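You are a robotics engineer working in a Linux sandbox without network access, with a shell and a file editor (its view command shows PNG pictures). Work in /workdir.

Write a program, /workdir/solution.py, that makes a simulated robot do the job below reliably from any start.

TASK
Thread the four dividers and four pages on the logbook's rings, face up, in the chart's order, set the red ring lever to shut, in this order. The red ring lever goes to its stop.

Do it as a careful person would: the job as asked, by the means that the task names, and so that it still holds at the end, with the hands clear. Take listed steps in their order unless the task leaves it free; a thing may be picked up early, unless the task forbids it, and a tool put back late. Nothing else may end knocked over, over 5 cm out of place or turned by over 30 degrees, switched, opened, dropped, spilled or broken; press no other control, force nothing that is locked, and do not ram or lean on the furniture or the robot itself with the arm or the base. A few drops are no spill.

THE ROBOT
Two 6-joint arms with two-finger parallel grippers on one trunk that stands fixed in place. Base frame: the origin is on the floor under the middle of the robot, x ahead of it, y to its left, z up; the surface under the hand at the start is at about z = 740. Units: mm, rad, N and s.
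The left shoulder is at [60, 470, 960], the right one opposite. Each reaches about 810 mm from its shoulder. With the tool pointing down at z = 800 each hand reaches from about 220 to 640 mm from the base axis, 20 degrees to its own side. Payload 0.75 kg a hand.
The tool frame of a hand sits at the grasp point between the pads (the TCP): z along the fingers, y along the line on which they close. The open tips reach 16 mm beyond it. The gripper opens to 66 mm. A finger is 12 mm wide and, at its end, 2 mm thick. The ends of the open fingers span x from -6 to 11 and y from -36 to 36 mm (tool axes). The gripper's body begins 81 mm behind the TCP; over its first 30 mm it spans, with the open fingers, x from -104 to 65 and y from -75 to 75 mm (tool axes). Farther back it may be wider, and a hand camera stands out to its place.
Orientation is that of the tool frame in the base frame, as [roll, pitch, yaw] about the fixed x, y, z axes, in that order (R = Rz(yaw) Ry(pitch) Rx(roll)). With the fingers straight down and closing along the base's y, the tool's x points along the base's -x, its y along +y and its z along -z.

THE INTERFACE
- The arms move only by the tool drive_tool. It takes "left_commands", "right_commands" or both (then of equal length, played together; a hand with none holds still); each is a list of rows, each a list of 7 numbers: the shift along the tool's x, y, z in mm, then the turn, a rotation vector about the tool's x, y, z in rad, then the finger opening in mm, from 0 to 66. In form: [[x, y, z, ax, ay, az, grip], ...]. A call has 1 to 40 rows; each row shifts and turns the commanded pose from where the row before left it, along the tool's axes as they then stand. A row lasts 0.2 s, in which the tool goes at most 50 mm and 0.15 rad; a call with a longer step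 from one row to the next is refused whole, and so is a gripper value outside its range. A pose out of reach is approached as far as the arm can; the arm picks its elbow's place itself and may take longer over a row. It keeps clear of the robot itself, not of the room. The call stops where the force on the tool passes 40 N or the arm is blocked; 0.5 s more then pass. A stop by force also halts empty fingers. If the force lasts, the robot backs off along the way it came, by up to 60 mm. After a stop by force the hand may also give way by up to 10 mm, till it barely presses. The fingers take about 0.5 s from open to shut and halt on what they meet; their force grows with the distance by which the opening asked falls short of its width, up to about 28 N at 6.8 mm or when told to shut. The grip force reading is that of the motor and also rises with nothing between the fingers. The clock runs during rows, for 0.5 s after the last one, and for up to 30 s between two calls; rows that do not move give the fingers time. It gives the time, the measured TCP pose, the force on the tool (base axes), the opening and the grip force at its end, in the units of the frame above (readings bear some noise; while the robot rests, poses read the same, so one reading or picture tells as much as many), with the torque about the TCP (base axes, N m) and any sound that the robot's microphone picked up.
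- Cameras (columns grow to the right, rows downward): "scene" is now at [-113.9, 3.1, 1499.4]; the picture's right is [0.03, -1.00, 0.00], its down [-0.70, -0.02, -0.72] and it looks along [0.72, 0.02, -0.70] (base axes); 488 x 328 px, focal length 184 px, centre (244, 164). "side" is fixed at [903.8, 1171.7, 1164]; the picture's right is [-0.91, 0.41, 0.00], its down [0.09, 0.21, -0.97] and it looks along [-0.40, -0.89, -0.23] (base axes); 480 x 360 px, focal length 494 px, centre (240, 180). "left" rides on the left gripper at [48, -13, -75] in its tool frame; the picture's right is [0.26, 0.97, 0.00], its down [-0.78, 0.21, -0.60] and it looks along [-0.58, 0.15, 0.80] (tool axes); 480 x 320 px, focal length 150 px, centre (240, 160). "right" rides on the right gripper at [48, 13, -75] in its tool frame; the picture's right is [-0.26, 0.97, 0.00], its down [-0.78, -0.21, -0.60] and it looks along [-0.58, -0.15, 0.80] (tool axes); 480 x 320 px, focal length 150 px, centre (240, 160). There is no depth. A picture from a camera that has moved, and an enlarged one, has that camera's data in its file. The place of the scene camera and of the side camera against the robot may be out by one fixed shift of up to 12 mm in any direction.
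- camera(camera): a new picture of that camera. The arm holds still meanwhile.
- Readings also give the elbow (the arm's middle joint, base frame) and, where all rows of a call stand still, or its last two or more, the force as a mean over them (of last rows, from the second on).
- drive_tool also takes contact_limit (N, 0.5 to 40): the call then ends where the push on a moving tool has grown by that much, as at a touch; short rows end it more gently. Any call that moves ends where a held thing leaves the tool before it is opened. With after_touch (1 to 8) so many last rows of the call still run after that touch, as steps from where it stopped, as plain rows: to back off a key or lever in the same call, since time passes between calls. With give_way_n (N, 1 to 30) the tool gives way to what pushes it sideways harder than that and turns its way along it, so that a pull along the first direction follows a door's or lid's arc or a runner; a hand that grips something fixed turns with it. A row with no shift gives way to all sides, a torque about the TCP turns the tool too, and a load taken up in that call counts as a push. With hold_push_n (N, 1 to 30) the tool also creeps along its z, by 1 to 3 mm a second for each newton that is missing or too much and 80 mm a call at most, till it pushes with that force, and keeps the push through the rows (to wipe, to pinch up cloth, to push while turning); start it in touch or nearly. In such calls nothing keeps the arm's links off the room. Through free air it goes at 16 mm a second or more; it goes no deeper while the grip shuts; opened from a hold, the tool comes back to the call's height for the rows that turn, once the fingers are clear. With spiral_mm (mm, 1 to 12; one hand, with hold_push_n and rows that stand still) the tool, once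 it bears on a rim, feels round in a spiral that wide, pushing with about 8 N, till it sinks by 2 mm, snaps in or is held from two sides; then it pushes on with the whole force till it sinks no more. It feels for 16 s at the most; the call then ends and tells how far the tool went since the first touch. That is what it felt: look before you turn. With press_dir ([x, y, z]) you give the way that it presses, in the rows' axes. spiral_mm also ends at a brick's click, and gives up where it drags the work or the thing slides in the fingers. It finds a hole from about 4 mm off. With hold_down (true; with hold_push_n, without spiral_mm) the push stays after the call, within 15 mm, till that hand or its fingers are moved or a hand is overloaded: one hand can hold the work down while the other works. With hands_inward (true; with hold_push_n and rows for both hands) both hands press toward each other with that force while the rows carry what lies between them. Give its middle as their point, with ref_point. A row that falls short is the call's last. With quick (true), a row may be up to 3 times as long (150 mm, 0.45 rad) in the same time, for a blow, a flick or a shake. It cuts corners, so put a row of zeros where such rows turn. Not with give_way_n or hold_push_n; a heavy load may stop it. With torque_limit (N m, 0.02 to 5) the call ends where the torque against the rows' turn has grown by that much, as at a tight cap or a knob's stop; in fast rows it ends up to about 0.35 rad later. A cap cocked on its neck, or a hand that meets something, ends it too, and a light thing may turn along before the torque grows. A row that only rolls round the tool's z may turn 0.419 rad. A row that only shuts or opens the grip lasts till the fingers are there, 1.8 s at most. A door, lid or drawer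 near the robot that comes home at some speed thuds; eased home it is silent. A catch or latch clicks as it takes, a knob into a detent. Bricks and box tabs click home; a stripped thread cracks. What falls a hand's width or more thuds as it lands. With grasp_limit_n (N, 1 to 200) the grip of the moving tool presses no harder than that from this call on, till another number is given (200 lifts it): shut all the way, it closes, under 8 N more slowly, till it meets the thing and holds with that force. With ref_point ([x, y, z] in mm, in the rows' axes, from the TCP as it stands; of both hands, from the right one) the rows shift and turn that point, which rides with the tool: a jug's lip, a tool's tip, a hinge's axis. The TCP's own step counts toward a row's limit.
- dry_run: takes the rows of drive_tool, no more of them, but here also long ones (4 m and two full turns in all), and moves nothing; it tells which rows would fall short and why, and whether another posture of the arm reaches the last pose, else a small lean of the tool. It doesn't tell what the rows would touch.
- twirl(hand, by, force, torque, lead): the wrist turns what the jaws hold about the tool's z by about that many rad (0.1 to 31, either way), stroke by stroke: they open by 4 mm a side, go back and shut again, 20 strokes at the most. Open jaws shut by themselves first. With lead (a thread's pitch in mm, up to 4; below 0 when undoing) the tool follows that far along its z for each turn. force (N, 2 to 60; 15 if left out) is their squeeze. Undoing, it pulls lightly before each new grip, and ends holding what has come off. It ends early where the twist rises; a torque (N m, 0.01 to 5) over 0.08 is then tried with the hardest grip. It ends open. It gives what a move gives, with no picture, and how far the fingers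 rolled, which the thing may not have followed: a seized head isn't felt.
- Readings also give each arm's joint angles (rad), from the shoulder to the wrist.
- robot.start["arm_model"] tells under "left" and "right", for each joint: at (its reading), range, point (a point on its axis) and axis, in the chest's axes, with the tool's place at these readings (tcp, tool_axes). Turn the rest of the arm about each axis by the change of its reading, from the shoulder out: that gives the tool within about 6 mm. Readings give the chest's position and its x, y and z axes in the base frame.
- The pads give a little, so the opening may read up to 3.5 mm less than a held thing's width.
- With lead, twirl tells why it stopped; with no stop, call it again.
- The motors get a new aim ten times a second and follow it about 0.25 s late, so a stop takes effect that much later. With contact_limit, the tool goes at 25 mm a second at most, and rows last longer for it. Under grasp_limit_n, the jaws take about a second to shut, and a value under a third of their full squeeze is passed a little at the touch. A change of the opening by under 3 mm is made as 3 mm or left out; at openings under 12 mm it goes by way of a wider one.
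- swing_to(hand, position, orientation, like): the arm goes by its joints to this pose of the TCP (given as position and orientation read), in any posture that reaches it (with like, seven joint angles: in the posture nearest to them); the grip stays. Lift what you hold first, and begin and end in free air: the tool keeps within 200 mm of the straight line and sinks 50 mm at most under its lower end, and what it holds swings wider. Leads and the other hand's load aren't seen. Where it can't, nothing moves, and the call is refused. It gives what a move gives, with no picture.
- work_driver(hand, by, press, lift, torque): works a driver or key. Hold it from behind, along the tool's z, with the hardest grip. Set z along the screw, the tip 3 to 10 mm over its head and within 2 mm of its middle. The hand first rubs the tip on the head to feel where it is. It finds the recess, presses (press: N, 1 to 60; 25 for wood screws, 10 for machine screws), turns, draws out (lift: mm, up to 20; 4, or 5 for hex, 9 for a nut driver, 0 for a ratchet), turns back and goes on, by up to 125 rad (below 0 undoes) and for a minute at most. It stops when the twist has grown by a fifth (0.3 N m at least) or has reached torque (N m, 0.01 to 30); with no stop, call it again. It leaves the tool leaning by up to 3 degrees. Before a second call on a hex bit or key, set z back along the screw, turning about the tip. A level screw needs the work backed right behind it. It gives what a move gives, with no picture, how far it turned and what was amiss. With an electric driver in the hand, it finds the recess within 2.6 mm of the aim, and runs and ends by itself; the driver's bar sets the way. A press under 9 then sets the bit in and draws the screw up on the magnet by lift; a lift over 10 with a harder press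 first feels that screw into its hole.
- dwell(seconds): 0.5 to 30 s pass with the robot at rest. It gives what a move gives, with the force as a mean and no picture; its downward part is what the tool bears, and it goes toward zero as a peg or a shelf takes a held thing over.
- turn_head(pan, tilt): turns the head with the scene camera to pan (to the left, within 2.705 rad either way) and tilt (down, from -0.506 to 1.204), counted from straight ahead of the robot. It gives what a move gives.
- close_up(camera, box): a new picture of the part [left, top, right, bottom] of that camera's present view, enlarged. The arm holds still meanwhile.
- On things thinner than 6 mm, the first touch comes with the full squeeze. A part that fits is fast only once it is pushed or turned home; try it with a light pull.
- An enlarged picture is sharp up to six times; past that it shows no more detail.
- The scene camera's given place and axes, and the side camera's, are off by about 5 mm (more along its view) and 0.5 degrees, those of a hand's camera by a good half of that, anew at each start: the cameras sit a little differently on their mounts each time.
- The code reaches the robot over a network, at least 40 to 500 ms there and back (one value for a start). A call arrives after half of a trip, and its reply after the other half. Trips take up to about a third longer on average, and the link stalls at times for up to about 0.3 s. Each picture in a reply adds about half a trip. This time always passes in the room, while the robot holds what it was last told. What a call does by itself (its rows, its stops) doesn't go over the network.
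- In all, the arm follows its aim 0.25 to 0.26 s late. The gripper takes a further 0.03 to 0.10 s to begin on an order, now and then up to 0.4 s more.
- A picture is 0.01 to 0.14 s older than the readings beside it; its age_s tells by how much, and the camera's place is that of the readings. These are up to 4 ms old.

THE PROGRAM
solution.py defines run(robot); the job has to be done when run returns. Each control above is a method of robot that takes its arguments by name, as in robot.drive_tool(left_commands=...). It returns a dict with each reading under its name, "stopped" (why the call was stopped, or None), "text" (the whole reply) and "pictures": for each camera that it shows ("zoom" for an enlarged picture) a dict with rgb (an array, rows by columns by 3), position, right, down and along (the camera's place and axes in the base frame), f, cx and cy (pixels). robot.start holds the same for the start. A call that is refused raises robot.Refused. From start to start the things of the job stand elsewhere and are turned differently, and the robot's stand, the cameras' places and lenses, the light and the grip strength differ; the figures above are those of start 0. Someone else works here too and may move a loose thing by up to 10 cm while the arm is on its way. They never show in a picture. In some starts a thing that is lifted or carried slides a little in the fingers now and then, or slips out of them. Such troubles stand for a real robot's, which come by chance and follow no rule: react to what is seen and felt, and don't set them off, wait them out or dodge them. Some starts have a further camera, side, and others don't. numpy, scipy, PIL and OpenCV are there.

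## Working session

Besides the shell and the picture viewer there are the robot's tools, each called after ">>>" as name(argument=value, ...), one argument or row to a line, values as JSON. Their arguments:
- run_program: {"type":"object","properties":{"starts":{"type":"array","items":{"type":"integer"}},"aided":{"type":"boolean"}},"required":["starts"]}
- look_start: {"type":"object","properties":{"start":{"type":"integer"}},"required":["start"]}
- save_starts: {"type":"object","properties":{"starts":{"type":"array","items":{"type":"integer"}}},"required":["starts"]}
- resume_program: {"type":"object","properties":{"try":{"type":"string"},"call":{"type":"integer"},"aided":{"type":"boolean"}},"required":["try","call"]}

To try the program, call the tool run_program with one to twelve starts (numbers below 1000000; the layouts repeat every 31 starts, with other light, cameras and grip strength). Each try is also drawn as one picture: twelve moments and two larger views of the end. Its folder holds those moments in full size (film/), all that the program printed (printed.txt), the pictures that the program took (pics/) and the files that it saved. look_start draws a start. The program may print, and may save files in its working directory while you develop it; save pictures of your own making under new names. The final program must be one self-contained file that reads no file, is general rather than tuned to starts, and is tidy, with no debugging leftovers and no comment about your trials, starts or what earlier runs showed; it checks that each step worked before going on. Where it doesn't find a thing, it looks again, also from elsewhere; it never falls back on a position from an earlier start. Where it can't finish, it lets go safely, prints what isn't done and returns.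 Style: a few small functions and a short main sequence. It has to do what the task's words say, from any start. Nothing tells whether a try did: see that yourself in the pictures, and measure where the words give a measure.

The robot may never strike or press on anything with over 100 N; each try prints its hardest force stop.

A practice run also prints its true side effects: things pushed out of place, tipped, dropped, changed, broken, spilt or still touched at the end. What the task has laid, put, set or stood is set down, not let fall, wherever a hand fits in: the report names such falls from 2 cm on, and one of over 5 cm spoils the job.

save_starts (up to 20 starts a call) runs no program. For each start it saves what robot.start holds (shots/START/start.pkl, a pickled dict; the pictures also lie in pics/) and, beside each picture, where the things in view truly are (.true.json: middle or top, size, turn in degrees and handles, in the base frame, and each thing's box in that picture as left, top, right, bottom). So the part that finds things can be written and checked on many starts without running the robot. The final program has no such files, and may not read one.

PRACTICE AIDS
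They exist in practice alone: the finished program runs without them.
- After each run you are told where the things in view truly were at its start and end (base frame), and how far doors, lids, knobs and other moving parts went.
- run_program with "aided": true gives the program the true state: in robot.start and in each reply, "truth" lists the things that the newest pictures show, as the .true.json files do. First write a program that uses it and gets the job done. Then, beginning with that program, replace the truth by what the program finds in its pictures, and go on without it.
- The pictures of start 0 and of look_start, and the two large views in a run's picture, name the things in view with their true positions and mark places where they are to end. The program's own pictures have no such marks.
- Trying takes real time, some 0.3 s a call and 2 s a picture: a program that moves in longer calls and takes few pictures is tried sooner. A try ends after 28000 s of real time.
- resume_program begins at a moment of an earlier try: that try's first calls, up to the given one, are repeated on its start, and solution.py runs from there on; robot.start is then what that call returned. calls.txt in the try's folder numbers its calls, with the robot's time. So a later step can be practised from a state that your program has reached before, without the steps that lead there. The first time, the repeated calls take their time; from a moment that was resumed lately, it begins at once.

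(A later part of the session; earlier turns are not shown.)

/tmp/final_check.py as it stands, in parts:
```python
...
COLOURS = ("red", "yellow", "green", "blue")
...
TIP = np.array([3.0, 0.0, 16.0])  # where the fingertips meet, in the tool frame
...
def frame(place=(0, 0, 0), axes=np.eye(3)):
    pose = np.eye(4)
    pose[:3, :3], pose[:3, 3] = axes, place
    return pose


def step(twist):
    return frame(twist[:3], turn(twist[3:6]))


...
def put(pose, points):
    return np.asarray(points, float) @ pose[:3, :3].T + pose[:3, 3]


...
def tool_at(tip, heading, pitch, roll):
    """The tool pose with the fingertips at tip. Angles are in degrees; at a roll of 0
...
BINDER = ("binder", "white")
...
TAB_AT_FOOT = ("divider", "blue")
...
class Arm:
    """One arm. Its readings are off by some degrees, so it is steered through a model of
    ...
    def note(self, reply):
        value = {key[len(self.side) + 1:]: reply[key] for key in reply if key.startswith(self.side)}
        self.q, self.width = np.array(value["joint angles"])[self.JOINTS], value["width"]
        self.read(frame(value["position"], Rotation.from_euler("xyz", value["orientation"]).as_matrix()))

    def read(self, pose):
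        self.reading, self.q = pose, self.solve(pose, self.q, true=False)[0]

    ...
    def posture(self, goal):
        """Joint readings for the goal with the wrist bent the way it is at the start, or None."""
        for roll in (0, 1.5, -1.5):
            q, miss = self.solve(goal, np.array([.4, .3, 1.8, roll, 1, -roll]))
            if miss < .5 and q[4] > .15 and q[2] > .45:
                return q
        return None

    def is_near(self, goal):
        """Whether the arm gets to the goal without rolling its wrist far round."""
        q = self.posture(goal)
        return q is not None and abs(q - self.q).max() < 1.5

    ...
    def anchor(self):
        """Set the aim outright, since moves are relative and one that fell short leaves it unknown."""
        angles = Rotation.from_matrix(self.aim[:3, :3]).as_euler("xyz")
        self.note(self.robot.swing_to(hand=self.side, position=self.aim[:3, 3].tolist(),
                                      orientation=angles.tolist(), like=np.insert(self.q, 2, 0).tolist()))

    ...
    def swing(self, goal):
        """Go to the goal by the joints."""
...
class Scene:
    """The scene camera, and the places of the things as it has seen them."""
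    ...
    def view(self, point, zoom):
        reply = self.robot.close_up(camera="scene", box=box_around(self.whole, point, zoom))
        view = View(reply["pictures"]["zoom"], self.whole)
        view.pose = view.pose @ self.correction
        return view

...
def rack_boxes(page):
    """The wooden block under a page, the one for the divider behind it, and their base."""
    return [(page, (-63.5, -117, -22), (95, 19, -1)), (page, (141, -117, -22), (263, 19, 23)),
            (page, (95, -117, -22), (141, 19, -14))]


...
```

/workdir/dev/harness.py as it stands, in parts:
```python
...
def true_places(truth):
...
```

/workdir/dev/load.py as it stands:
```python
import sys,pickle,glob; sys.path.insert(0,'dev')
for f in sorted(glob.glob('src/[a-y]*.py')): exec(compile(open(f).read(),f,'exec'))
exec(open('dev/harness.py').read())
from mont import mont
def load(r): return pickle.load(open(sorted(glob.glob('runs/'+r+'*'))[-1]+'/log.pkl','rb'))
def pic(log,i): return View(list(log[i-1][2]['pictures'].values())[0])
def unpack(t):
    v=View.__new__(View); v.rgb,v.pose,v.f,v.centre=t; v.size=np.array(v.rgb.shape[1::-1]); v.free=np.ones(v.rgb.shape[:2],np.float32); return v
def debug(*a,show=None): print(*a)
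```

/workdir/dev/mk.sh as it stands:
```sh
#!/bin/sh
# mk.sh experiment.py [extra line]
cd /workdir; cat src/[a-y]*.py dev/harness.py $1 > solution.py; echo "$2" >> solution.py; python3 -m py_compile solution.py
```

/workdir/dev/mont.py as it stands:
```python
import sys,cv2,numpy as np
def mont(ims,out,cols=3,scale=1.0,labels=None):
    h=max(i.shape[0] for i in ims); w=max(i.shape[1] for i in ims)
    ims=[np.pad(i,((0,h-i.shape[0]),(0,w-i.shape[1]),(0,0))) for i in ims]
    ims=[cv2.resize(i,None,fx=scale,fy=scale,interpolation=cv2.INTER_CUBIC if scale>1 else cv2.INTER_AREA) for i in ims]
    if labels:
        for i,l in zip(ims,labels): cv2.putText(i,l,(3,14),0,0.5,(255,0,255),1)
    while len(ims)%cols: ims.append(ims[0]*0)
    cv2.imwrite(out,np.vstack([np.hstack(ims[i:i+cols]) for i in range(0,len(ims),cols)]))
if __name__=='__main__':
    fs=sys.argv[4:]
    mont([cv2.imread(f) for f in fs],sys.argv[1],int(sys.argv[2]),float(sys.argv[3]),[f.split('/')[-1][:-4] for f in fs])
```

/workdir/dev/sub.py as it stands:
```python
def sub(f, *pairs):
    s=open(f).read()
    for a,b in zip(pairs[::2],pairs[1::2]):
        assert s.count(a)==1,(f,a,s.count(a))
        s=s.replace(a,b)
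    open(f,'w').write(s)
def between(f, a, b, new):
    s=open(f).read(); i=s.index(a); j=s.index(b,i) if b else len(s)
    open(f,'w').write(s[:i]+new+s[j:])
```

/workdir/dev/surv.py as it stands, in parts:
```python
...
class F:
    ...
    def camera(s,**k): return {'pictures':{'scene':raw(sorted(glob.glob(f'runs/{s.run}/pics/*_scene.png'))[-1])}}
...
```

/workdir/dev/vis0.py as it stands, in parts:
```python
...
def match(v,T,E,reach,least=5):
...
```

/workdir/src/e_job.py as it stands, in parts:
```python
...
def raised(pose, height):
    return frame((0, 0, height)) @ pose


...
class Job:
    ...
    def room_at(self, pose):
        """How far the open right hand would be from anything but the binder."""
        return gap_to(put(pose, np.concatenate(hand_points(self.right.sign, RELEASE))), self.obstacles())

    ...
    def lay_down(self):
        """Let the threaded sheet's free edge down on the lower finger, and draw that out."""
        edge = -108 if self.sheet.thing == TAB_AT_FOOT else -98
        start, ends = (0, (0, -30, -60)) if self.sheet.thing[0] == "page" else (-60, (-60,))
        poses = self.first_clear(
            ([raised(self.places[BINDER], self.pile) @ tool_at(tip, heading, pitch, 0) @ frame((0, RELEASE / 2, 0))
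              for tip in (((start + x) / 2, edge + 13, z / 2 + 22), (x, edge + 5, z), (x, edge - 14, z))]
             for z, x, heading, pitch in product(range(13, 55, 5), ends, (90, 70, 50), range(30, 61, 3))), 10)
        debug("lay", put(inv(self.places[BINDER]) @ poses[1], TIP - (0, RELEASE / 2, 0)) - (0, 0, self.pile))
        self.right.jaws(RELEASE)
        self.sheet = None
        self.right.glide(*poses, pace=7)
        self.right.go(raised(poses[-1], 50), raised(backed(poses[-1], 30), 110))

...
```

View /tmp/m.png

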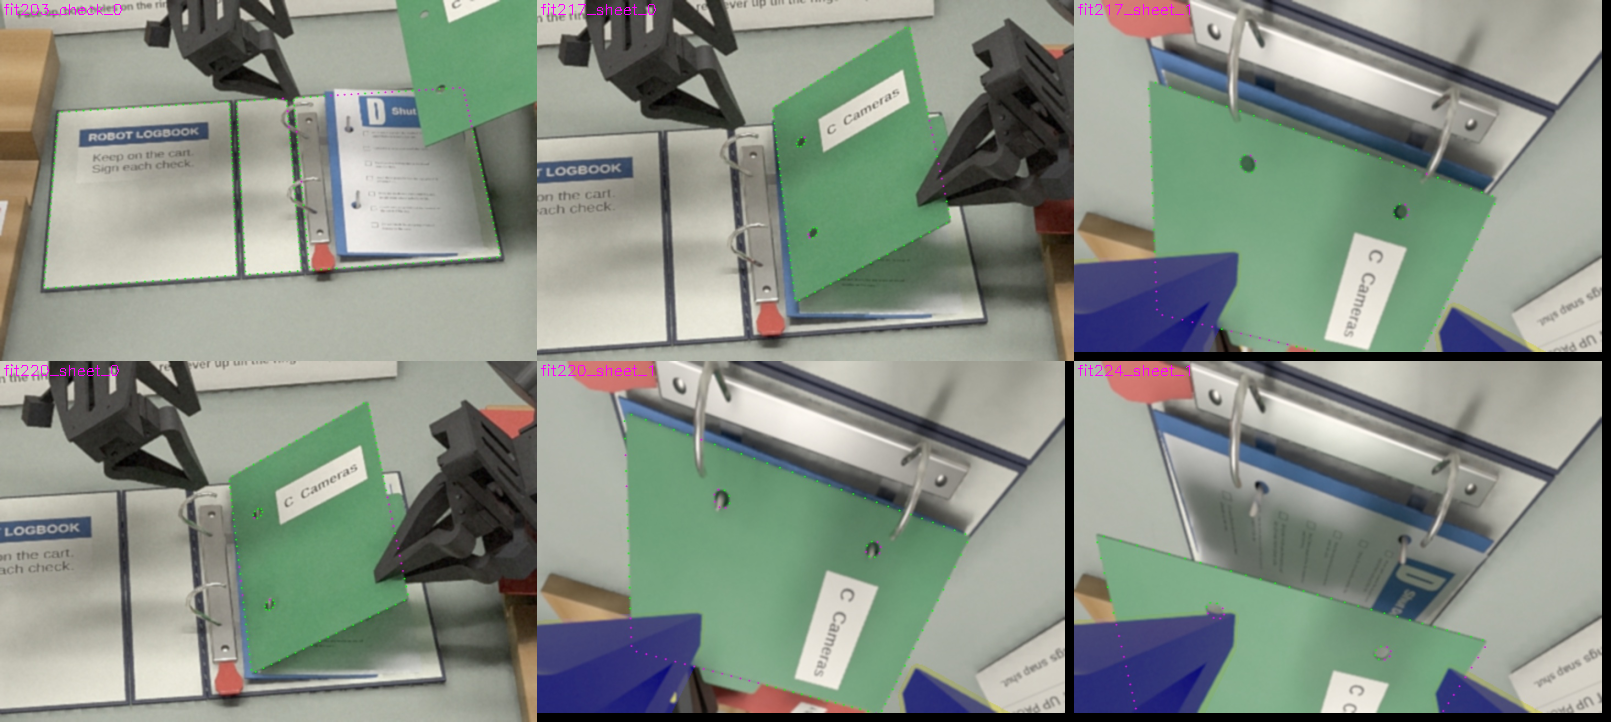

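View /tmp/m2.png

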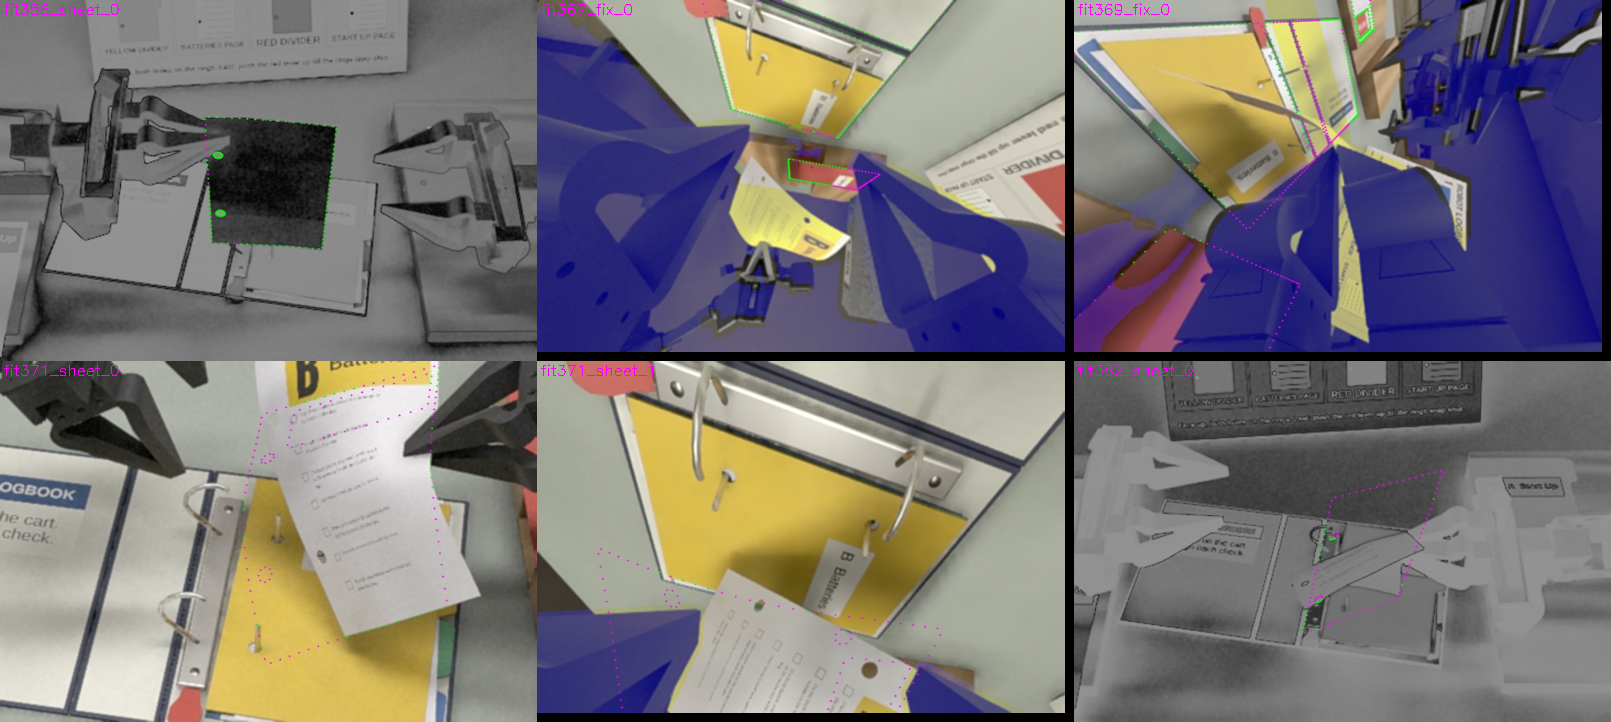

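```bash
cd /workdir && awk '/grip \(.divider., .green/{p=0} /watch/&&!s{p=1;s=1} p' runs/071_start611838/dbg.txt | grep -v " sheet \| rims \| fix " | cut -c1-130; cd runs/071_start611838; ls fit0[6-9]*
```

```text
48 watch 190
50 check ('binder', 'white') 0.91 [-0. -0. -0.]
55 binder [ 0.   0.  -0.   0.1 -0.1  0.2] 0.95
55 holes [ -3.6 -10.2  43.1  -4.1 -10.1  41.8]
55 pitch 39
59 binder [ 0.   0.   0.   0.  -0.3  0.3] 0.95
59 holes [-0.6  0.2 20.7 -1.  -0.2 20. ]
62 binder [-0.  -0.   0.   0.  -0.3  0.2] 0.91
62 holes [-0.3  0.4  5.7 -0.3  0.6  5.9]
65 binder [-0.   0.8 -0.   0.1 -0.3  0.1] 0.91
65 holes [ -0.1  -0.4 -14.9   0.3  -0.4 -15.6]
65 HOLES ('divider', 'blue') 0 [ -0.1  -0.4 -14.9   0.3  -0.4 -15.6] -16.5
65 pitch 48
65 lay [ -60. -103.   48.]
71 check ('binder', 'white') 0.98 [ 0.5 -0.1  0.1]
72 check ('divider', 'blue') 0.43 [ 1.7 -2.4 -1.8]
73 check ('page', 'blue') 1.0 [-0.2 -0.   0. ]
74 grip ('page', 'blue') (66, 44, 30) 34 24.9
78 target 0.96 [-0.2 -0.1  0. ]
98 width 1.5 1.5
109 width 1.5 1.5
113 watch 190
115 check ('binder', 'white') 0.94 [-0.1 -0.  -0. ]
120 binder [-0.1  0.1 -0.   0.2 -0.   1.2] 0.97
120 holes [-4.  -4.9 46.  -4.6 -2.6 46.9]
120 pitch 32
124 binder [-0.1 -0.  -0.   0.1 -0.3  0.9] 0.97
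124 holes [ 0.7  3.7 13.4  0.1  3.4 12.6]
129 binder [ 0.1  0.   0.   0.2 -0.5  0.7] 0.95
129 holes [0.9 2.9 1.6 0.5 3.1 1.5]
132 binder [ 0.  -0.   0.   0.2 -0.4  0.6] 0.94
132 holes [ 3.2  8.1 -3.8  2.1 -1.2 -6.3]
132 HOLES ('page', 'blue') 0 [ 3.2  8.1 -3.8  2.1 -1.2 -6.3] -16
135 binder [ 0.   0.  -0.   0.2 -0.2  0.6] 0.94
135 holes [ 0.6 -0.9 -6.5  0.2 -0.6 -6.3]
135 HOLES ('page', 'blue') 1 [ 0.6 -0.9 -6.5  0.2 -0.6 -6.3] -16
138 binder [ 0.  -0.   0.   0.2 -0.2  0.6] 0.94
138 holes [ 0.3 -0.9 -8.7  0.3  1.9 -3.9]
138 LOOSE [ 0.3 -0.9 -8.7  0.3  1.9 -3.9] True
143 binder [ 0.  -0.   0.   0.2 -0.1  1. ] 0.95
143 holes [-4.6 -5.2 25.9 -6.  -0.4 37.2]
143 pitch 34
147 binder [-0.  -0.  -0.   0.1 -0.1  0.8] 0.95
147 holes [ 1.6  4.8 14.4  1.2  4.4 15.1]
151 binder [ 0.   0.   0.   0.1 -0.1  0.6] 0.95
151 holes [-0.8  3.8  2.1 -0.8  3.6  1.5]
154 binder [ 0.  -0.  -0.   0.2 -0.2  0.7] 0.93
154 holes [  2.    0.3 -10.6   1.5  -0.3  -8.6]
154 HOLES ('page', 'blue') 0 [  2.    0.3 -10.6   1.5  -0.3  -8.6] -16
157 binder [-0.   0.   0.   0.1 -0.2  0.7] 0.94
157 holes [  1.7   0.8 -11.8   1.2  -0.   -9.8]
157 LOOSE [  1.7   0.8 -11.8   1.2  -0.   -9.8] True
157 pitch 60
157 lay [ -0. -93.  33.]
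163 check ('binder', 'white') 0.96 [ 0.  -0.1  0. ]
164 check ('page', 'blue') 0.56 [ 5.6  0.  -1.6]
165 check ('divider', 'green') 0.88 [-0. -0.  0.]
fit062_sheet_0.jpg
fit062_sheet_1.jpg
fit065_sheet_0.jpg
fit065_sheet_1.jpg
fit071_check_0.jpg
fit072_check_0.jpg
fit073_check_0.jpg
fit076_fix_0.jpg
fit078_fix_0.jpg
fit092_fix_0.jpg
fit093_fix_0.jpg
fit094_sheet_0.jpg
```

```bash
cd /workdir/runs/071_start611838; python3 ../../dev/mont.py /tmp/m.png 3 0.55 fit065_sheet_0.jpg fit065_sheet_1.jpg fit072_check_0.jpg fit120_sheet_0.jpg fit120_sheet_1.jpg fit164_check_0.jpg; cd /workdir; for f in runs/0{59,67,71}*/dbg.txt; do grep -h -A3 " lay " $f | grep "lay\|check ('divider" | awk '/lay/{l=$0;next} l{print l, "|", $0; l=""}' ; done > /tmp/lay.txt; wc -l /tmp/lay.txt; python3 - <<'E'
import re,numpy as np
rows=[]
for l in open('/tmp/lay.txt'):
    a,b=l.split('|'); lay=[float(x) for x in re.search(r'\[(.*)\]',a).group(1).split()]
    m=re.search(r"'(\w+)'\) ([\d.]+) \[(.*)\]",b)
    if lay[0]==-60: rows.append((float(m.group(2)),m.group(1),lay[2],m.group(3)))
rows.sort()
for r in rows[:14]: print(r)
print(len(rows), np.percentile([r[0] for r in rows],[5,25,50,75]))
import collections; print(sorted(collections.Counter(r[2] for r in rows).items()))
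E
```

```text
161 /tmp/lay.txt
(0.43, 'blue', 48.0, ' 1.7 -2.4 -1.8')
(0.86, 'blue', 13.0, '1.8 0.6 0.3')
(0.86, 'green', 13.0, ' 0.5 -0.6 -0.7')
(0.86, 'green', 13.0, ' 0.5 -1.1 -0.6')
(0.86, 'green', 13.0, ' 1.1 -0.  -0.4')
(0.86, 'green', 13.0, ' 1.6 -0.3 -2.5')
(0.88, 'blue', 13.0, ' 1.1 -1.8  0.1')
(0.88, 'blue', 13.0, ' 2.   1.2 -0.4')
(0.88, 'blue', 13.0, '-0.6  0.1 -1.3')
(0.88, 'blue', 13.0, '-1.3 -0.8 -0.3')
(0.88, 'blue', 13.0, '2.  0.9 0.6')
(0.88, 'blue', 18.0, ' 0.3 -0.3 -0.2')
(0.88, 'blue', 18.0, ' 0.3 -0.4 -2.5')
(0.88, 'blue', 18.0, ' 2.1 -0.4  0. ')
98 [0.86 0.88 0.88 0.89]
[(13.0, 86), (18.0, 5), (33.0, 3), (38.0, 1), (43.0, 1), (48.0, 2)]grep: runs/059*/dbg.txt: No such file or directory
```

View /tmp/m.png

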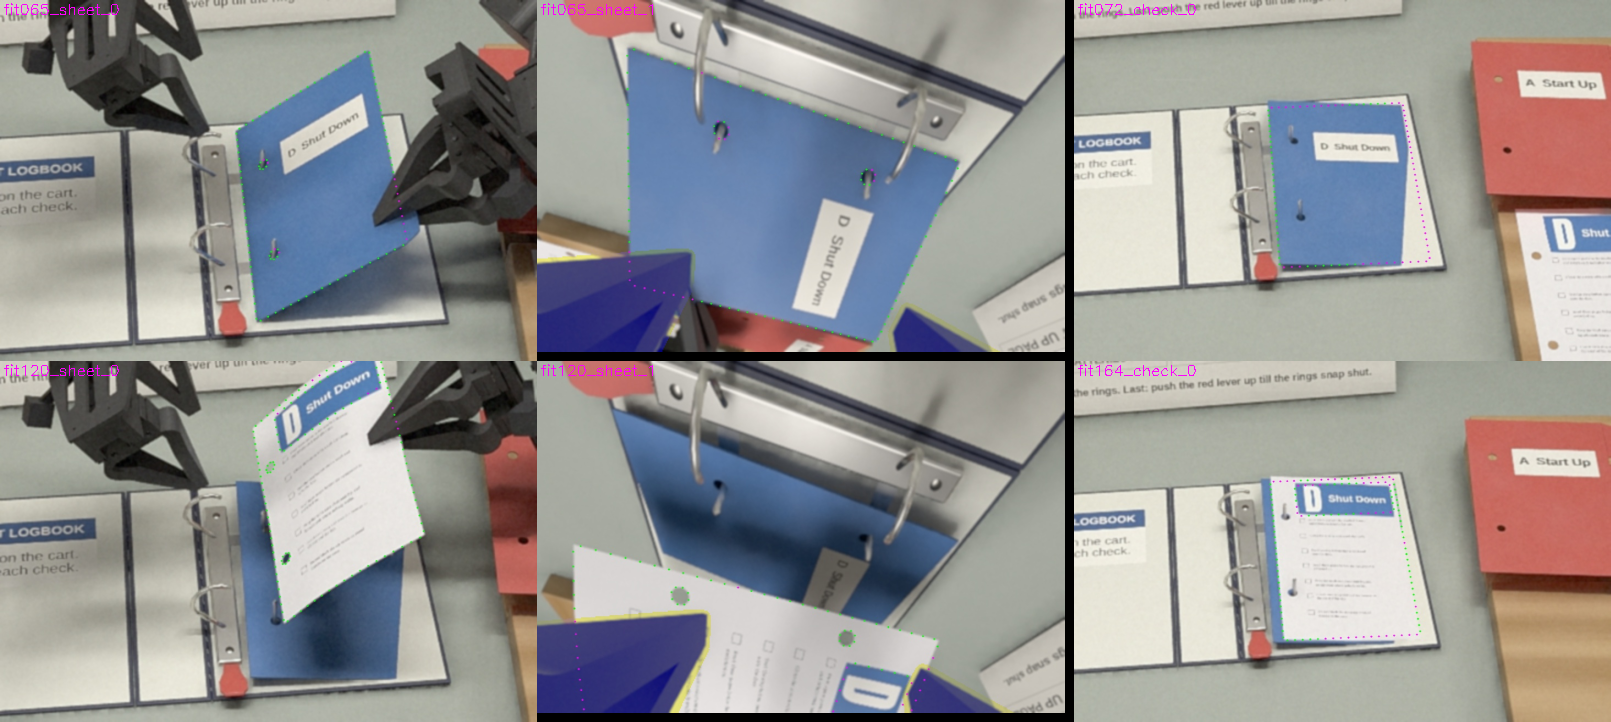

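```bash
cd /workdir && cat > dev/lay2.py <<'E'
exec(open('dev/load.py').read())
import re
def debug(*a,**k): pass
def states(pat,least=20):
    for d in sorted(glob.glob(pat)):
        if not os.path.exists(d+'/track.pkl') or not os.path.exists(d+'/dbg.txt'): continue
        L=open(d+'/dbg.txt').read().split('\n'); todo=[]; th=None
        for l in L:
            m=re.match(r"\d+ grip \('(\w+)', '(\w+)'",l)
            if m: th=m.groups()
            m=re.match(r'(\d+) lay \[(.*)\]',l)
            if m:
                v=[float(x) for x in m.group(2).split()]; todo.append((int(m.group(1)),th,v,len(todo)))
        todo=[t for t in todo if t[2][2]>=least]
        if not todo: continue
        st,log=pickle.load(open(d+'/log.pkl','rb')); tr=pickle.load(open(d+'/track.pkl','rb'))
        class R: start=st
        first=next(t[5] for t in tr if len(t[5])==9)
        for n,th,v,k in todo:
            job=Job.__new__(Job); job.right=Arm(R,'right')
            t=[t for t in tr if t[0]<=n and t[1]=='right'][-1]
            job.right.note(log[t[0]-1][2]); job.right.errors=t[4]; job.places=t[5]; job.pile=k
            job.blocks=[b for c in COLOURS for b in rack_boxes(first['page',c])]
            yield d[5:],th,v,job
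if __name__=='__main__':
  print('x: -60 -70 -80; headings 90 70 50 30')
  for d,th,v,job in states('runs/0[5-7]*'):
    edge=-108 if th==TAB_AT_FOOT else -98; B=raised(job.places[BINDER],job.pile); out=''
    for x in (-60,-70,-80):
        for h in (90,70,50,30):
            res='  -   '
            for z,p in product(range(13,55,5),range(30,67,6)):
                u=np.array([np.cos(np.radians(h)),np.sin(np.radians(h)),0]) if x==-80 else np.array([0,1,0])
                tips=[np.array((x,edge+5,z)),np.array((x,edge+5,z))-19*u]
                ps=[B@tool_at(t,h,p,0)@frame((0,15,0)) for t in tips]
                if all(job.room_at(P)>10 for P in ps[::-1]) and all(job.right.is_near(P) for P in ps): res=f' {z}/{p}'; break
            out+=res
        out+=' |'
    print(d,th[0][0],th[1][0],int(v[2]),out,flush=True)
E
OPENBLAS_NUM_THREADS=1 timeout 550 python3 dev/lay2.py
```

```text
x: -60 -70 -80; headings 90 70 50 30
067_start611838 d b 48  43/66 48/54 48/60  -    | 43/66 43/60 13/54  -    | 38/60 13/54 13/54  -    |
067_start611838 p b 33  33/66 38/66 38/60  -    | 33/66 33/66 13/48  -    | 33/60 13/48 13/48  -    |
067_start611838 d g 38  33/66 38/60 38/60  -    | 33/66 33/66 13/48  -    | 33/60 13/48 13/48  -    |
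067_start611838 p g 33  33/66 33/66 38/54  -    | 33/66 33/60 13/42  -    | 28/66 13/48 13/42  -    |
067_start611838 d y 33  33/60 33/66 33/60  -    | 33/60 33/60 13/42  -    | 28/66 13/42 13/42  -    |
067_start611838 p y 28  28/66 33/66 38/48  -    | 28/66 28/66 13/42  -    | 28/66 13/42 13/42  -    |
067_start743774 d b 43  43/66 48/54 48/60  -    | 43/66 43/60 13/54  -    | 38/60 13/54 13/54  -    |
067_start743774 p b 33  33/66 38/60 38/54  -    | 33/66 33/66 13/48  -    | 28/66 13/48 13/48  -    |
067_start743774 d g 33  33/66 33/66 33/60  -    | 33/66 33/60 13/48  -    | 28/66 13/48 13/42  -    |
067_start743774 p g 28  28/66 33/66 33/54  -    | 28/66 28/66 13/42  -    | 28/66 13/42 13/42  -    |
067_start743774 d y 33  28/66 33/60 33/54  -    | 28/66 28/66 13/42  -    | 28/66 13/42 13/42  -    |
067_start743774 p y 28  28/66 28/66 33/54  -    | 28/66 28/66 13/42  -    | 28/60 13/42 13/42  -    |
071_start611838 d b 48  43/66 48/54 48/60  -    | 43/66 43/60 13/54  -    | 38/60 13/54 13/54  -    |
071_start611838 p b 33  33/66 38/66 38/60  -    | 33/66 33/66 13/48  -    | 33/60 13/48 13/48  -    |
```

```bash
cd /workdir && python3 - <<'E'
exec(open('dev/sub.py').read())
sub('src/e_job.py','''(0, (0, -30, -60)) if self.sheet.thing[0] == "page" else (-60, (-60,))''','''(0, (0, -30, -60, -73)) if self.sheet.thing[0] == "page" else (-60, (-60, -73))''')
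E
cat > dev/lay3.py <<'E'
exec(open('dev/load.py').read())
import json
def debug(*a,**k): pass
st=pickle.load(open('shots/0/start.pkl','rb'))
class R: start=st
for s in range(31):
    d=json.load(open(glob.glob(f'shots/{s}/pics/*scene.true.json')[0])); d=d if isinstance(d,list) else d.get('things',d)
    P=true_places({t['name']:t for t in d}); B=P[BINDER]
    job=Job.__new__(Job); job.right=Arm(R,'right'); job.places=dict(P); job.places.pop(TAB_AT_FOOT,None)
    job.blocks=[b for c in COLOURS if ('page',c) in P for b in rack_boxes(P['page',c])]
    job.right.q=job.right.posture(B@tool_at((-60,-62,62),90,36,0))
    out=[]
    for shift in ((0,0,0),(6,-6,0)):
      res=None
      for z,x,h,p in product(range(13,55,5),(-60,-73),(90,70,50),range(30,61,3)):
        ps=[frame(shift)@B@tool_at(t,h,p,0)@frame((0,15,0)) for t in ((x,-122,z),(x,-103,z),((x-60)/2,-95,z/2+22))]
        if all(job.room_at(T)>10 for T in ps) and all(job.right.is_near(T) for T in ps): res=(z,x,h,p); break
      out.append(res)
    print(s,len(P),out,flush=True)
E
OPENBLAS_NUM_THREADS=1 timeout 550 python3 dev/lay3.py | column -c 200
for f in runs/0[4-7]*/dbg.txt; do grep -h -A3 " lay " $f | grep "lay\|check ('divider" | awk -v f=$f '/lay \[ *-60/{l=$0;next} l&&/divider/{print $5, f, l, $4; l=""}' ; done | sort -n | awk 'NR<=8{print} END{print NR}'
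```

```text
0.43 runs/071_start611838/dbg.txt 65 lay [ -60. -103.   48.] 'blue')
0.79 runs/048_start856999/dbg.txt 256 lay [-60. -93.  13.] 'green')
0.84 runs/040_start2/dbg.txt 378 lay [-60. -93.  13.] 'green')
0.84 runs/048_start350418/dbg.txt 326 lay [-60. -93.  13.] 'yellow')
0.84 runs/056_start1018/dbg.txt 554 lay [-60. -93.  13.] 'red')
0.84 runs/056_start1099/dbg.txt 232 lay [-60. -93.  13.] 'green')
0.86 runs/048_start350418/dbg.txt 73 lay [ -60. -103.   13.] 'blue')
0.86 runs/048_start519454/dbg.txt 71 lay [ -60. -103.   18.] 'blue')
199bash: column: command not found
Traceback (most recent call last):
  File "/workdir/dev/lay3.py", line 19, in <module>
    print(s,len(P),out,flush=True)
    ~~~~~^^^^^^^^^^^^^^^^^^^^^^^^^
BrokenPipeError: [Errno 32] Broken pipe
Exception ignored on flushing sys.stdout:
BrokenPipeError: [Errno 32] Broken pipe
```

```bash
cd /workdir && cat > dev/t1.py <<'E'
exec(open('dev/load.py').read())
st,log=load('071_start1037')
for i in range(355,384):
    n,k,r=log[i-1]
    print(i,n,[c for c in k if 'comm' in c],r.get('left_width'),r.get('right_width'),r.get('right_gripper_force'),r.get('time'))
ims=[];lab=[]
for i in (366,367,369,370,371,380,381,382,393):
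    p=list(log[i-1][2]['pictures'].values())[0]['rgb']; ims.append((255*(p[...,::-1]/255.)**.7).astype(np.uint8)); lab.append(str(i))
mont(ims,'/tmp/a.png',3,1.1,lab)
E
OPENBLAS_NUM_THREADS=1 python3 dev/t1.py
```

```text
355 camera [] None None None None
356 close_up [] None None None None
357 drive_tool ['right_commands'] 1.4 56.1 0.0 565.2
358 drive_tool ['right_commands'] 1.4 56.1 0.1 566.7
359 drive_tool ['right_commands'] 1.4 56.1 0.1 568.1
360 drive_tool ['right_commands'] 1.4 1.2 32.6 569.6
361 drive_tool ['left_commands'] 50.1 1.2 33.0 571.1
362 drive_tool ['left_commands'] 50.1 1.2 32.9 572.2
363 drive_tool ['right_commands'] 50.1 1.2 33.4 575.4
364 dry_run ['left_commands'] None None None None
365 drive_tool ['left_commands'] 66.0 1.2 33.3 581.5
366 close_up [] None None None None
367 camera [] None None None None
368 drive_tool ['right_commands'] 66.0 1.2 33.2 583.7
369 camera [] None None None None
370 close_up [] None None None None
371 close_up [] None None None None
372 drive_tool ['left_commands'] 66.0 1.2 33.0 587.5
373 drive_tool ['left_commands'] 66.0 1.2 33.6 591.2
374 swing_to [] 66.0 1.2 32.8 592.1
375 drive_tool ['right_commands'] 66.0 1.2 32.6 593.7
376 drive_tool ['right_commands'] 66.0 1.2 32.4 597.2
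377 swing_to [] 66.0 1.2 32.9 598.1
378 drive_tool ['right_commands'] 66.0 1.2 33.2 599.4
379 drive_tool ['left_commands'] 56.0 1.2 32.9 603.6
380 camera [] None None None None
381 camera [] None None None None
382 close_up [] None None None None
383 drive_tool ['left_commands'] 56.0 1.2 32.8 608.1
```

View /tmp/a.png

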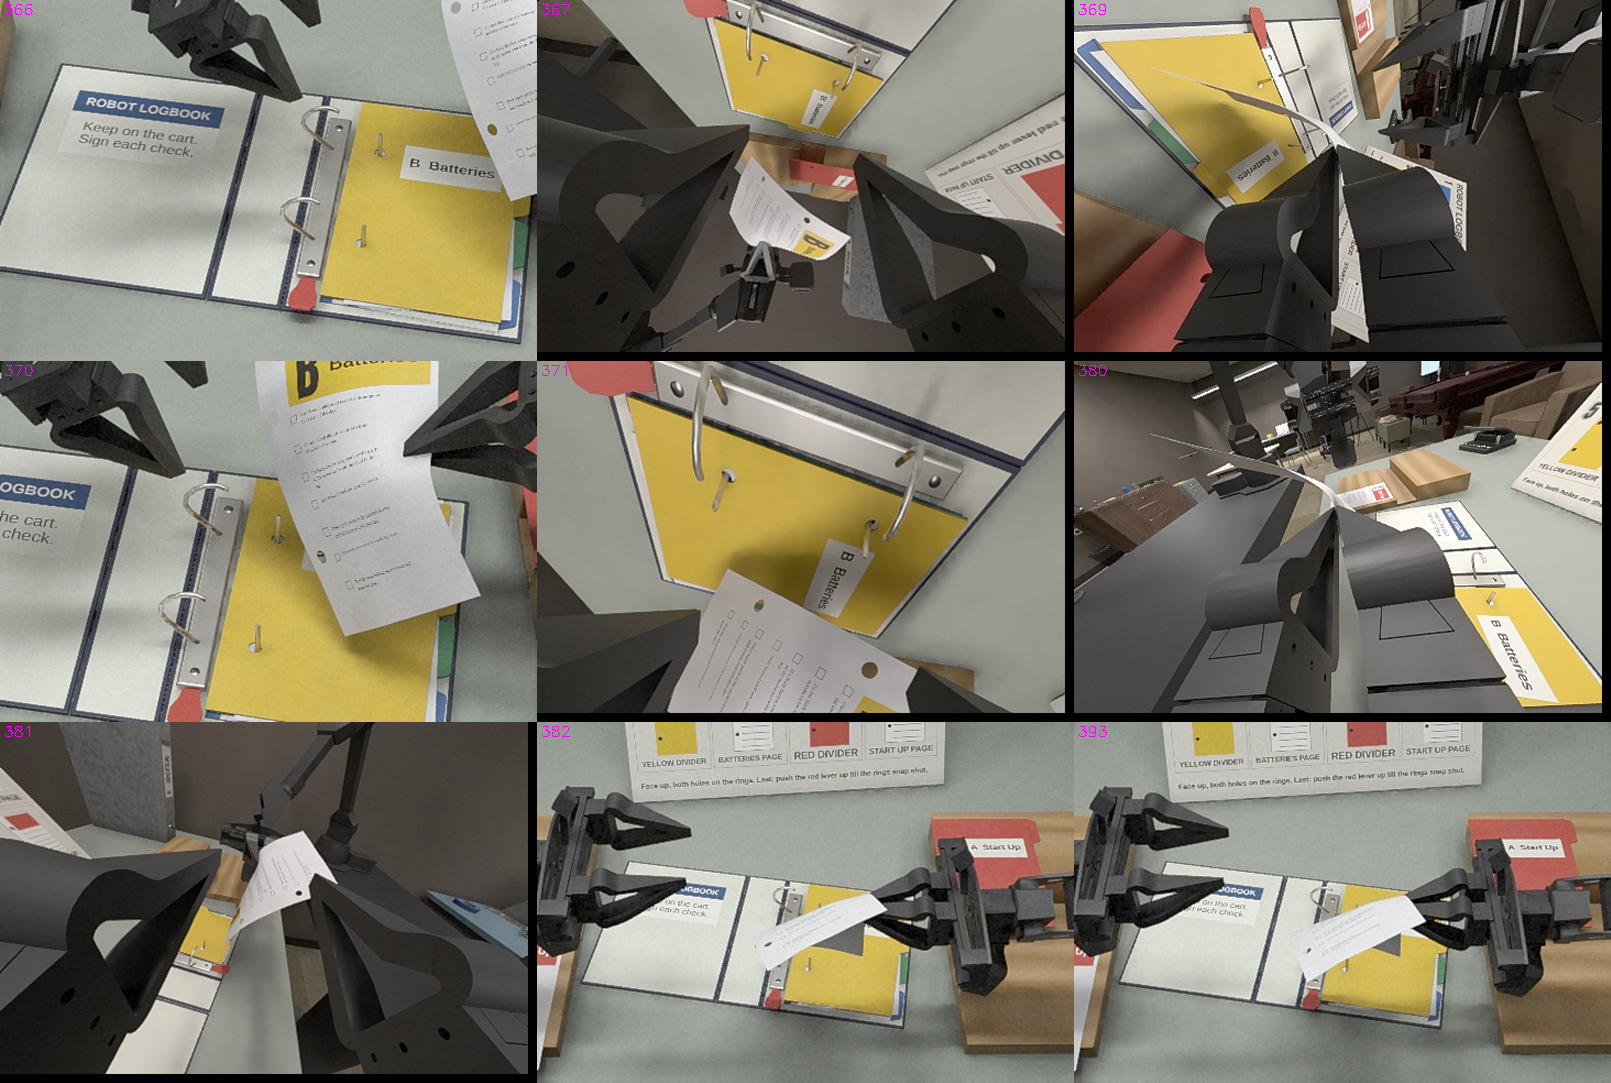

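```bash
cd /workdir && (OPENBLAS_NUM_THREADS=1 timeout 500 python3 dev/lay3.py > /tmp/lay3.txt; paste - - - < /tmp/lay3.txt); ls dev/e2*.py; cat dev/e26.py | head -40; sed -n 358,364p runs/071_start1037/calls.txt; sed -n 380,384p runs/071_start1037/calls.txt
```

```text
0 9 [(13, -60, 50, 48), (13, -60, 50, 51)]	1 9 [(13, -60, 90, 51), (13, -60, 90, 54)]	2 9 [(13, -60, 90, 48), (13, -60, 90, 54)]
3 9 [(13, -60, 70, 54), (13, -60, 70, 57)]	4 9 [(13, -60, 90, 48), (13, -60, 90, 51)]	5 9 [(13, -60, 90, 45), (13, -60, 90, 48)]
6 9 [(13, -60, 90, 45), (13, -60, 90, 48)]	7 9 [(13, -73, 90, 60), (18, -60, 90, 60)]	8 9 [(18, -60, 90, 57), (23, -60, 90, 51)]
9 9 [(18, -60, 90, 60), (23, -60, 90, 57)]	10 9 [(18, -60, 90, 54), (23, -60, 90, 48)]	11 9 [(13, -60, 90, 45), (13, -60, 90, 48)]
12 9 [(13, -73, 90, 57), (18, -73, 70, 60)]	13 9 [(23, -60, 90, 48), (28, -60, 90, 33)]	14 9 [(13, -60, 90, 48), (13, -60, 90, 51)]
15 9 [(13, -60, 90, 54), (13, -60, 90, 60)]	16 9 [(13, -60, 70, 51), (13, -60, 50, 57)]	17 9 [(13, -60, 70, 51), (13, -60, 70, 54)]
18 9 [(18, -60, 50, 57), (23, -60, 50, 51)]	19 9 [(13, -60, 90, 45), (13, -60, 90, 48)]	20 9 [(18, -60, 90, 54), (23, -60, 90, 48)]
21 9 [(13, -60, 90, 60), (18, -60, 90, 57)]	22 9 [(13, -73, 50, 54), (23, -73, 50, 42)]	23 9 [(23, -60, 90, 48), (23, -73, 90, 60)]
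24 9 [(18, -60, 90, 57), (23, -60, 90, 51)]	25 9 [(13, -60, 90, 60), (18, -60, 90, 60)]	26 9 [(13, -60, 90, 42), (13, -60, 90, 45)]
27 9 [(13, -60, 90, 54), (13, -73, 90, 60)]	28 9 [(13, -60, 90, 51), (13, -60, 90, 54)]	29 9 [(13, -60, 90, 60), (18, -60, 90, 57)]
30 9 [(13, -60, 90, 54), (13, -73, 90, 60)]		
dev/e2.py
dev/e20.py
dev/e21.py
dev/e22.py
dev/e23.py
dev/e24.py
dev/e25.py
dev/e26.py
dev/e27.py
PITCH = 48; N = 60
def exp(robot):
    robot.start['pictures'].update(robot.camera(camera='right')['pictures']); robot.start['pictures'].update(robot.camera(camera='side')['pictures'])
    arm = Arm(robot, 'right'); arm.opening = 0; rng = np.random.default_rng(1)
    arm.aim = arm.chain(arm.q + (arm.slack[1] - arm.slack[0]) / 2)[0]
    grip = frame(-PIVOT) @ tool_at((-94.5, 32, 7.5), 0, PITCH, -90)
    def look():
        dzoom(robot, 'side', (450, -15, 775), 6); t = robot.truth; l = t['red ring lever']
        return flat(*l['pivot'][:2], np.arctan2(l['axis'][0], -l['axis'][1]), 746) @ frame(-PIVOT), l['now'], max(t[c + ' divider']['centre'][2] for c in COLOURS)
    B, now, top = look()
    off = arm.pose @ inv(frame(PIVOT) @ grip) @ inv(B)
    def arc_of(B, noise=0): return [off @ B @ frame(PIVOT + noise, turn([0, np.radians(44) * s, 0])) @ grip for s in np.linspace(0, 1, 5)]
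    arc = arc_of(B); B0 = B; out = []
    for i in range(N):
        for pose in arc[1:]: arm.settle(pose, 1.5, 2)
        w = arm.width; arm.jaws(RELEASE)
        B1, now, top = look(); debug('cycle', i, w, now, top, twist_of(inv(B) @ B1)[:2])
        out.append(f'{now:.0f}/{top:.0f}')
        if top > 756: break
        if now < 5:
            arm.settle(arc_of(B1)[-1] @ frame((0, 0, 3)), 1, 3); arm.jaws(0)
            back = arc_of(B0); arm.glide(*[p @ frame((0, 0, 3)) for p in back[3:0:-1]], pace=4); arm.jaws(RELEASE)
        arm.glide(backed(arm.pose, 12))
        B, now, top = look(); debug('open', now, top)
        if top > 756: out.append('on opening'); break
        arc = arc_of(B, rng.normal(size=3) * .8)
        arm.settle(backed(arc[0], 8), 1.5, pace=4); arm.settle(arc[0], 1.5, pace=2); arm.jaws(0)
    print(len(out), ' '.join(out))
358 566.7 s drive_tool
359 568.1 s drive_tool
360 569.6 s drive_tool
361 571.1 s drive_tool
362 572.2 s drive_tool
363 575.4 s drive_tool
364 575.6 s dry_run
380 603.8 s camera
381 604.5 s camera
382 605.2 s close_up
383 608.1 s drive_tool
384 612.4 s drive_tool
```

```bash
cd /workdir && cat > dev/e28.py <<'E'
def exp(robot):
    robot.start['pictures'].update(robot.camera(camera='right')['pictures'])
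    arm = Arm(robot, 'right'); arm.opening = 0; scene = Scene(robot)
    arm.anchor(); P = arm.pose; tip = put(P, TIP)
    def look():
        scene.view(put(arm.pose, (0, 0, 40)), 3); robot.camera(camera='right')
    def about(v): return frame(tip) @ step([0, 0, 0, *np.radians(v)]) @ frame(-tip) @ P
    look()
    for v in ((-70, 0, 0), (0, 0, 0), (0, 40, 0), (0, 0, 0), (0, -50, 0), (0, -90, 0), (0, 0, 0)):
        try: arm.swing(about(v))
        except Trouble as t: print(v, t)
        look(); print(v, arm.width)
E
sh dev/mk.sh dev/e28.py; cat runs/0[4-7]*/dbg.txt | grep " lay \[ *-60" | sed 's/.*\. *\([0-9]*\)\.\]/\1/' | sort -n | uniq -c
```

```text
    179 13
     10 18
      4 33
      2 38
      1 43
      3 48
```

>>> resume_program(
  try="071_start1037",
  call=384,
)

```text
start 1037: the program ran to its end; ended at 637 s after 27 calls; force stops 0; side effects: log page is still touched; picture: runs/072_start1037/film.png
truly, at the start (base frame, mm): blue divider middle [558.0, 288.0, 786.0], turned -91.0 degrees; shut down page middle [380.0, -254.0, 762.0], its own corners [[294.0, -204.0, 761.0], [294.0, -312.0, 762.0], [465.0, -312.0, 762.0], [465.0, -204.0, 762.0]], 100% lying open; green divider middle [562.0, -423.0, 786.0], turned -86.0 degrees; cameras page middle [380.0, 436.0, 762.0], its own corners [[295.0, 486.0, 761.0], [295.0, 378.0, 761.0], [466.0, 378.0, 762.0], [466.0, 486.0, 762.0]], 100% lying open; yellow divider middle [558.0, 444.0, 786.0], turned -88.0 degrees; batteries page middle [380.0, -388.0, 762.0], its own corners [[294.0, -338.0, 761.0], [294.0, -446.0, 761.0], [465.0, -446.0, 762.0], [465.0, -338.0, 762.0]], 100% lying open; red divider middle [540.0, -250.0, 786.0], turned -90.0 degrees; start up page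 middle [380.0, 302.0, 762.0], its own corners [[295.0, 352.0, 761.0], [295.0, 244.0, 761.0], [466.0, 244.0, 762.0], [466.0, 352.0, 762.0]], 100% lying open; logbook binder middle [458.0, -71.0, 756.0], turned -100.0 degrees; red ring lever middle [383.0, 7.0, 751.0], turned to 45.0 degrees (shut 0.0, open 45.0); logbook ring bow middle [471.0, 5.0, 774.0], turned to 45.0 degrees (shut 0.0, open 45.0); logbook front cover middle [493.0, 132.0, 741.0], turned to -0.0 degrees (shut 90.0, open 0.0); logbook spine middle [476.0, 31.0, 741.0], turned to -0.0 degrees (shut 90.0, open 0.0)
truly, at the end (base frame, mm): blue divider middle [454.0, -82.0, 744.0], turned -101.0 degrees; shut down page middle [454.0, -78.0, 745.0], its own corners [[381.0, -11.0, 745.0], [358.0, -116.0, 745.0], [525.0, -153.0, 745.0], [548.0, -47.0, 745.0]], 100% lying open; green divider middle [457.0, -82.0, 746.0], turned -101.0 degrees; cameras page middle [458.0, -79.0, 747.0], its own corners [[379.0, -18.0, 747.0], [366.0, -125.0, 747.0], [535.0, -147.0, 747.0], [549.0, -40.0, 747.0]], 100% lying open; yellow divider middle [457.0, -82.0, 748.0], turned -101.0 degrees; batteries page middle [344.0, -24.0, 911.0], its own corners [[274.0, 17.0, 961.0], [308.0, -83.0, 985.0], [365.0, -84.0, 839.0], [379.0, 22.0, 831.0]], 56% lying open; red divider middle [540.0, -250.0, 786.0], turned -90.0 degrees; start up page middle [380.0, 302.0, 762.0], its own corners [[295.0, 352.0, 761.0], [295.0, 244.0, 761.0], [466.0, 244.0, 762.0], [466.0, 352.0, 762.0]], 100% lying open; logbook binder middle [458.0, -71.0, 756.0], turned -100.0 degrees; red ring lever middle [383.0, 7.0, 751.0], turned to 45.0 degrees (shut 0.0, open 45.0); logbook ring bow middle [471.0, 5.0, 774.0], turned to 45.0 degrees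 (shut 0.0, open 45.0); logbook spine middle [476.0, 31.0, 741.0], turned to -0.0 degrees (shut 90.0, open 0.0); logbook front cover middle [493.0, 132.0, 741.0], turned to -0.0 degrees (shut 90.0, open 0.0)
truly, parts that move: red ring lever turns from 0 (shut) to 45 (open) degrees: 45 at the start, 45 to 45 on the way, 45 at the end; logbook ring bow turns from 0 (shut) to 45 (open) degrees: 45 at the start, 45 to 45 on the way, 45 at the end; logbook front cover turns from 90 (shut) to 0 (open) degrees: -0 at the start, -0 to -0 on the way, -0 at the end; logbook spine turns from 90 (shut) to 0 (open) degrees: -0 at the start, -0 to -0 on the way, -0 at the end; hole punch lever turns from 0 (shut) to 16 (open) degrees: -0 at the start, -0 to -0 on the way, -0 at the end
(-70, 0, 0) 1.2
(0, 0, 0) 1.2
(0, 40, 0) 1.2
(0, 0, 0) 1.2
(0, -50, 0) 1.1
(0, -90, 0) 1.1
(0, 0, 0) 1.2
```

```bash
cd /workdir && cat > dev/t1.py <<'E'
exec(open('dev/load.py').read())
st,log=load(sys.argv[1])
ims=[];lab=[]
for i,(n,k,r) in enumerate(log,1):
    if n in('close_up','camera') and i>4:
        p=list(r['pictures'].values())[0]['rgb']; ims.append(cv2.resize((255*(p[...,::-1]/255.)**.7).astype(np.uint8),(480,320))); lab.append(str(i))
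mont(ims,'/tmp/a.png',4,.8,lab)
E
OPENBLAS_NUM_THREADS=1 python3 dev/t1.py 072
```

```text
(no output)
```

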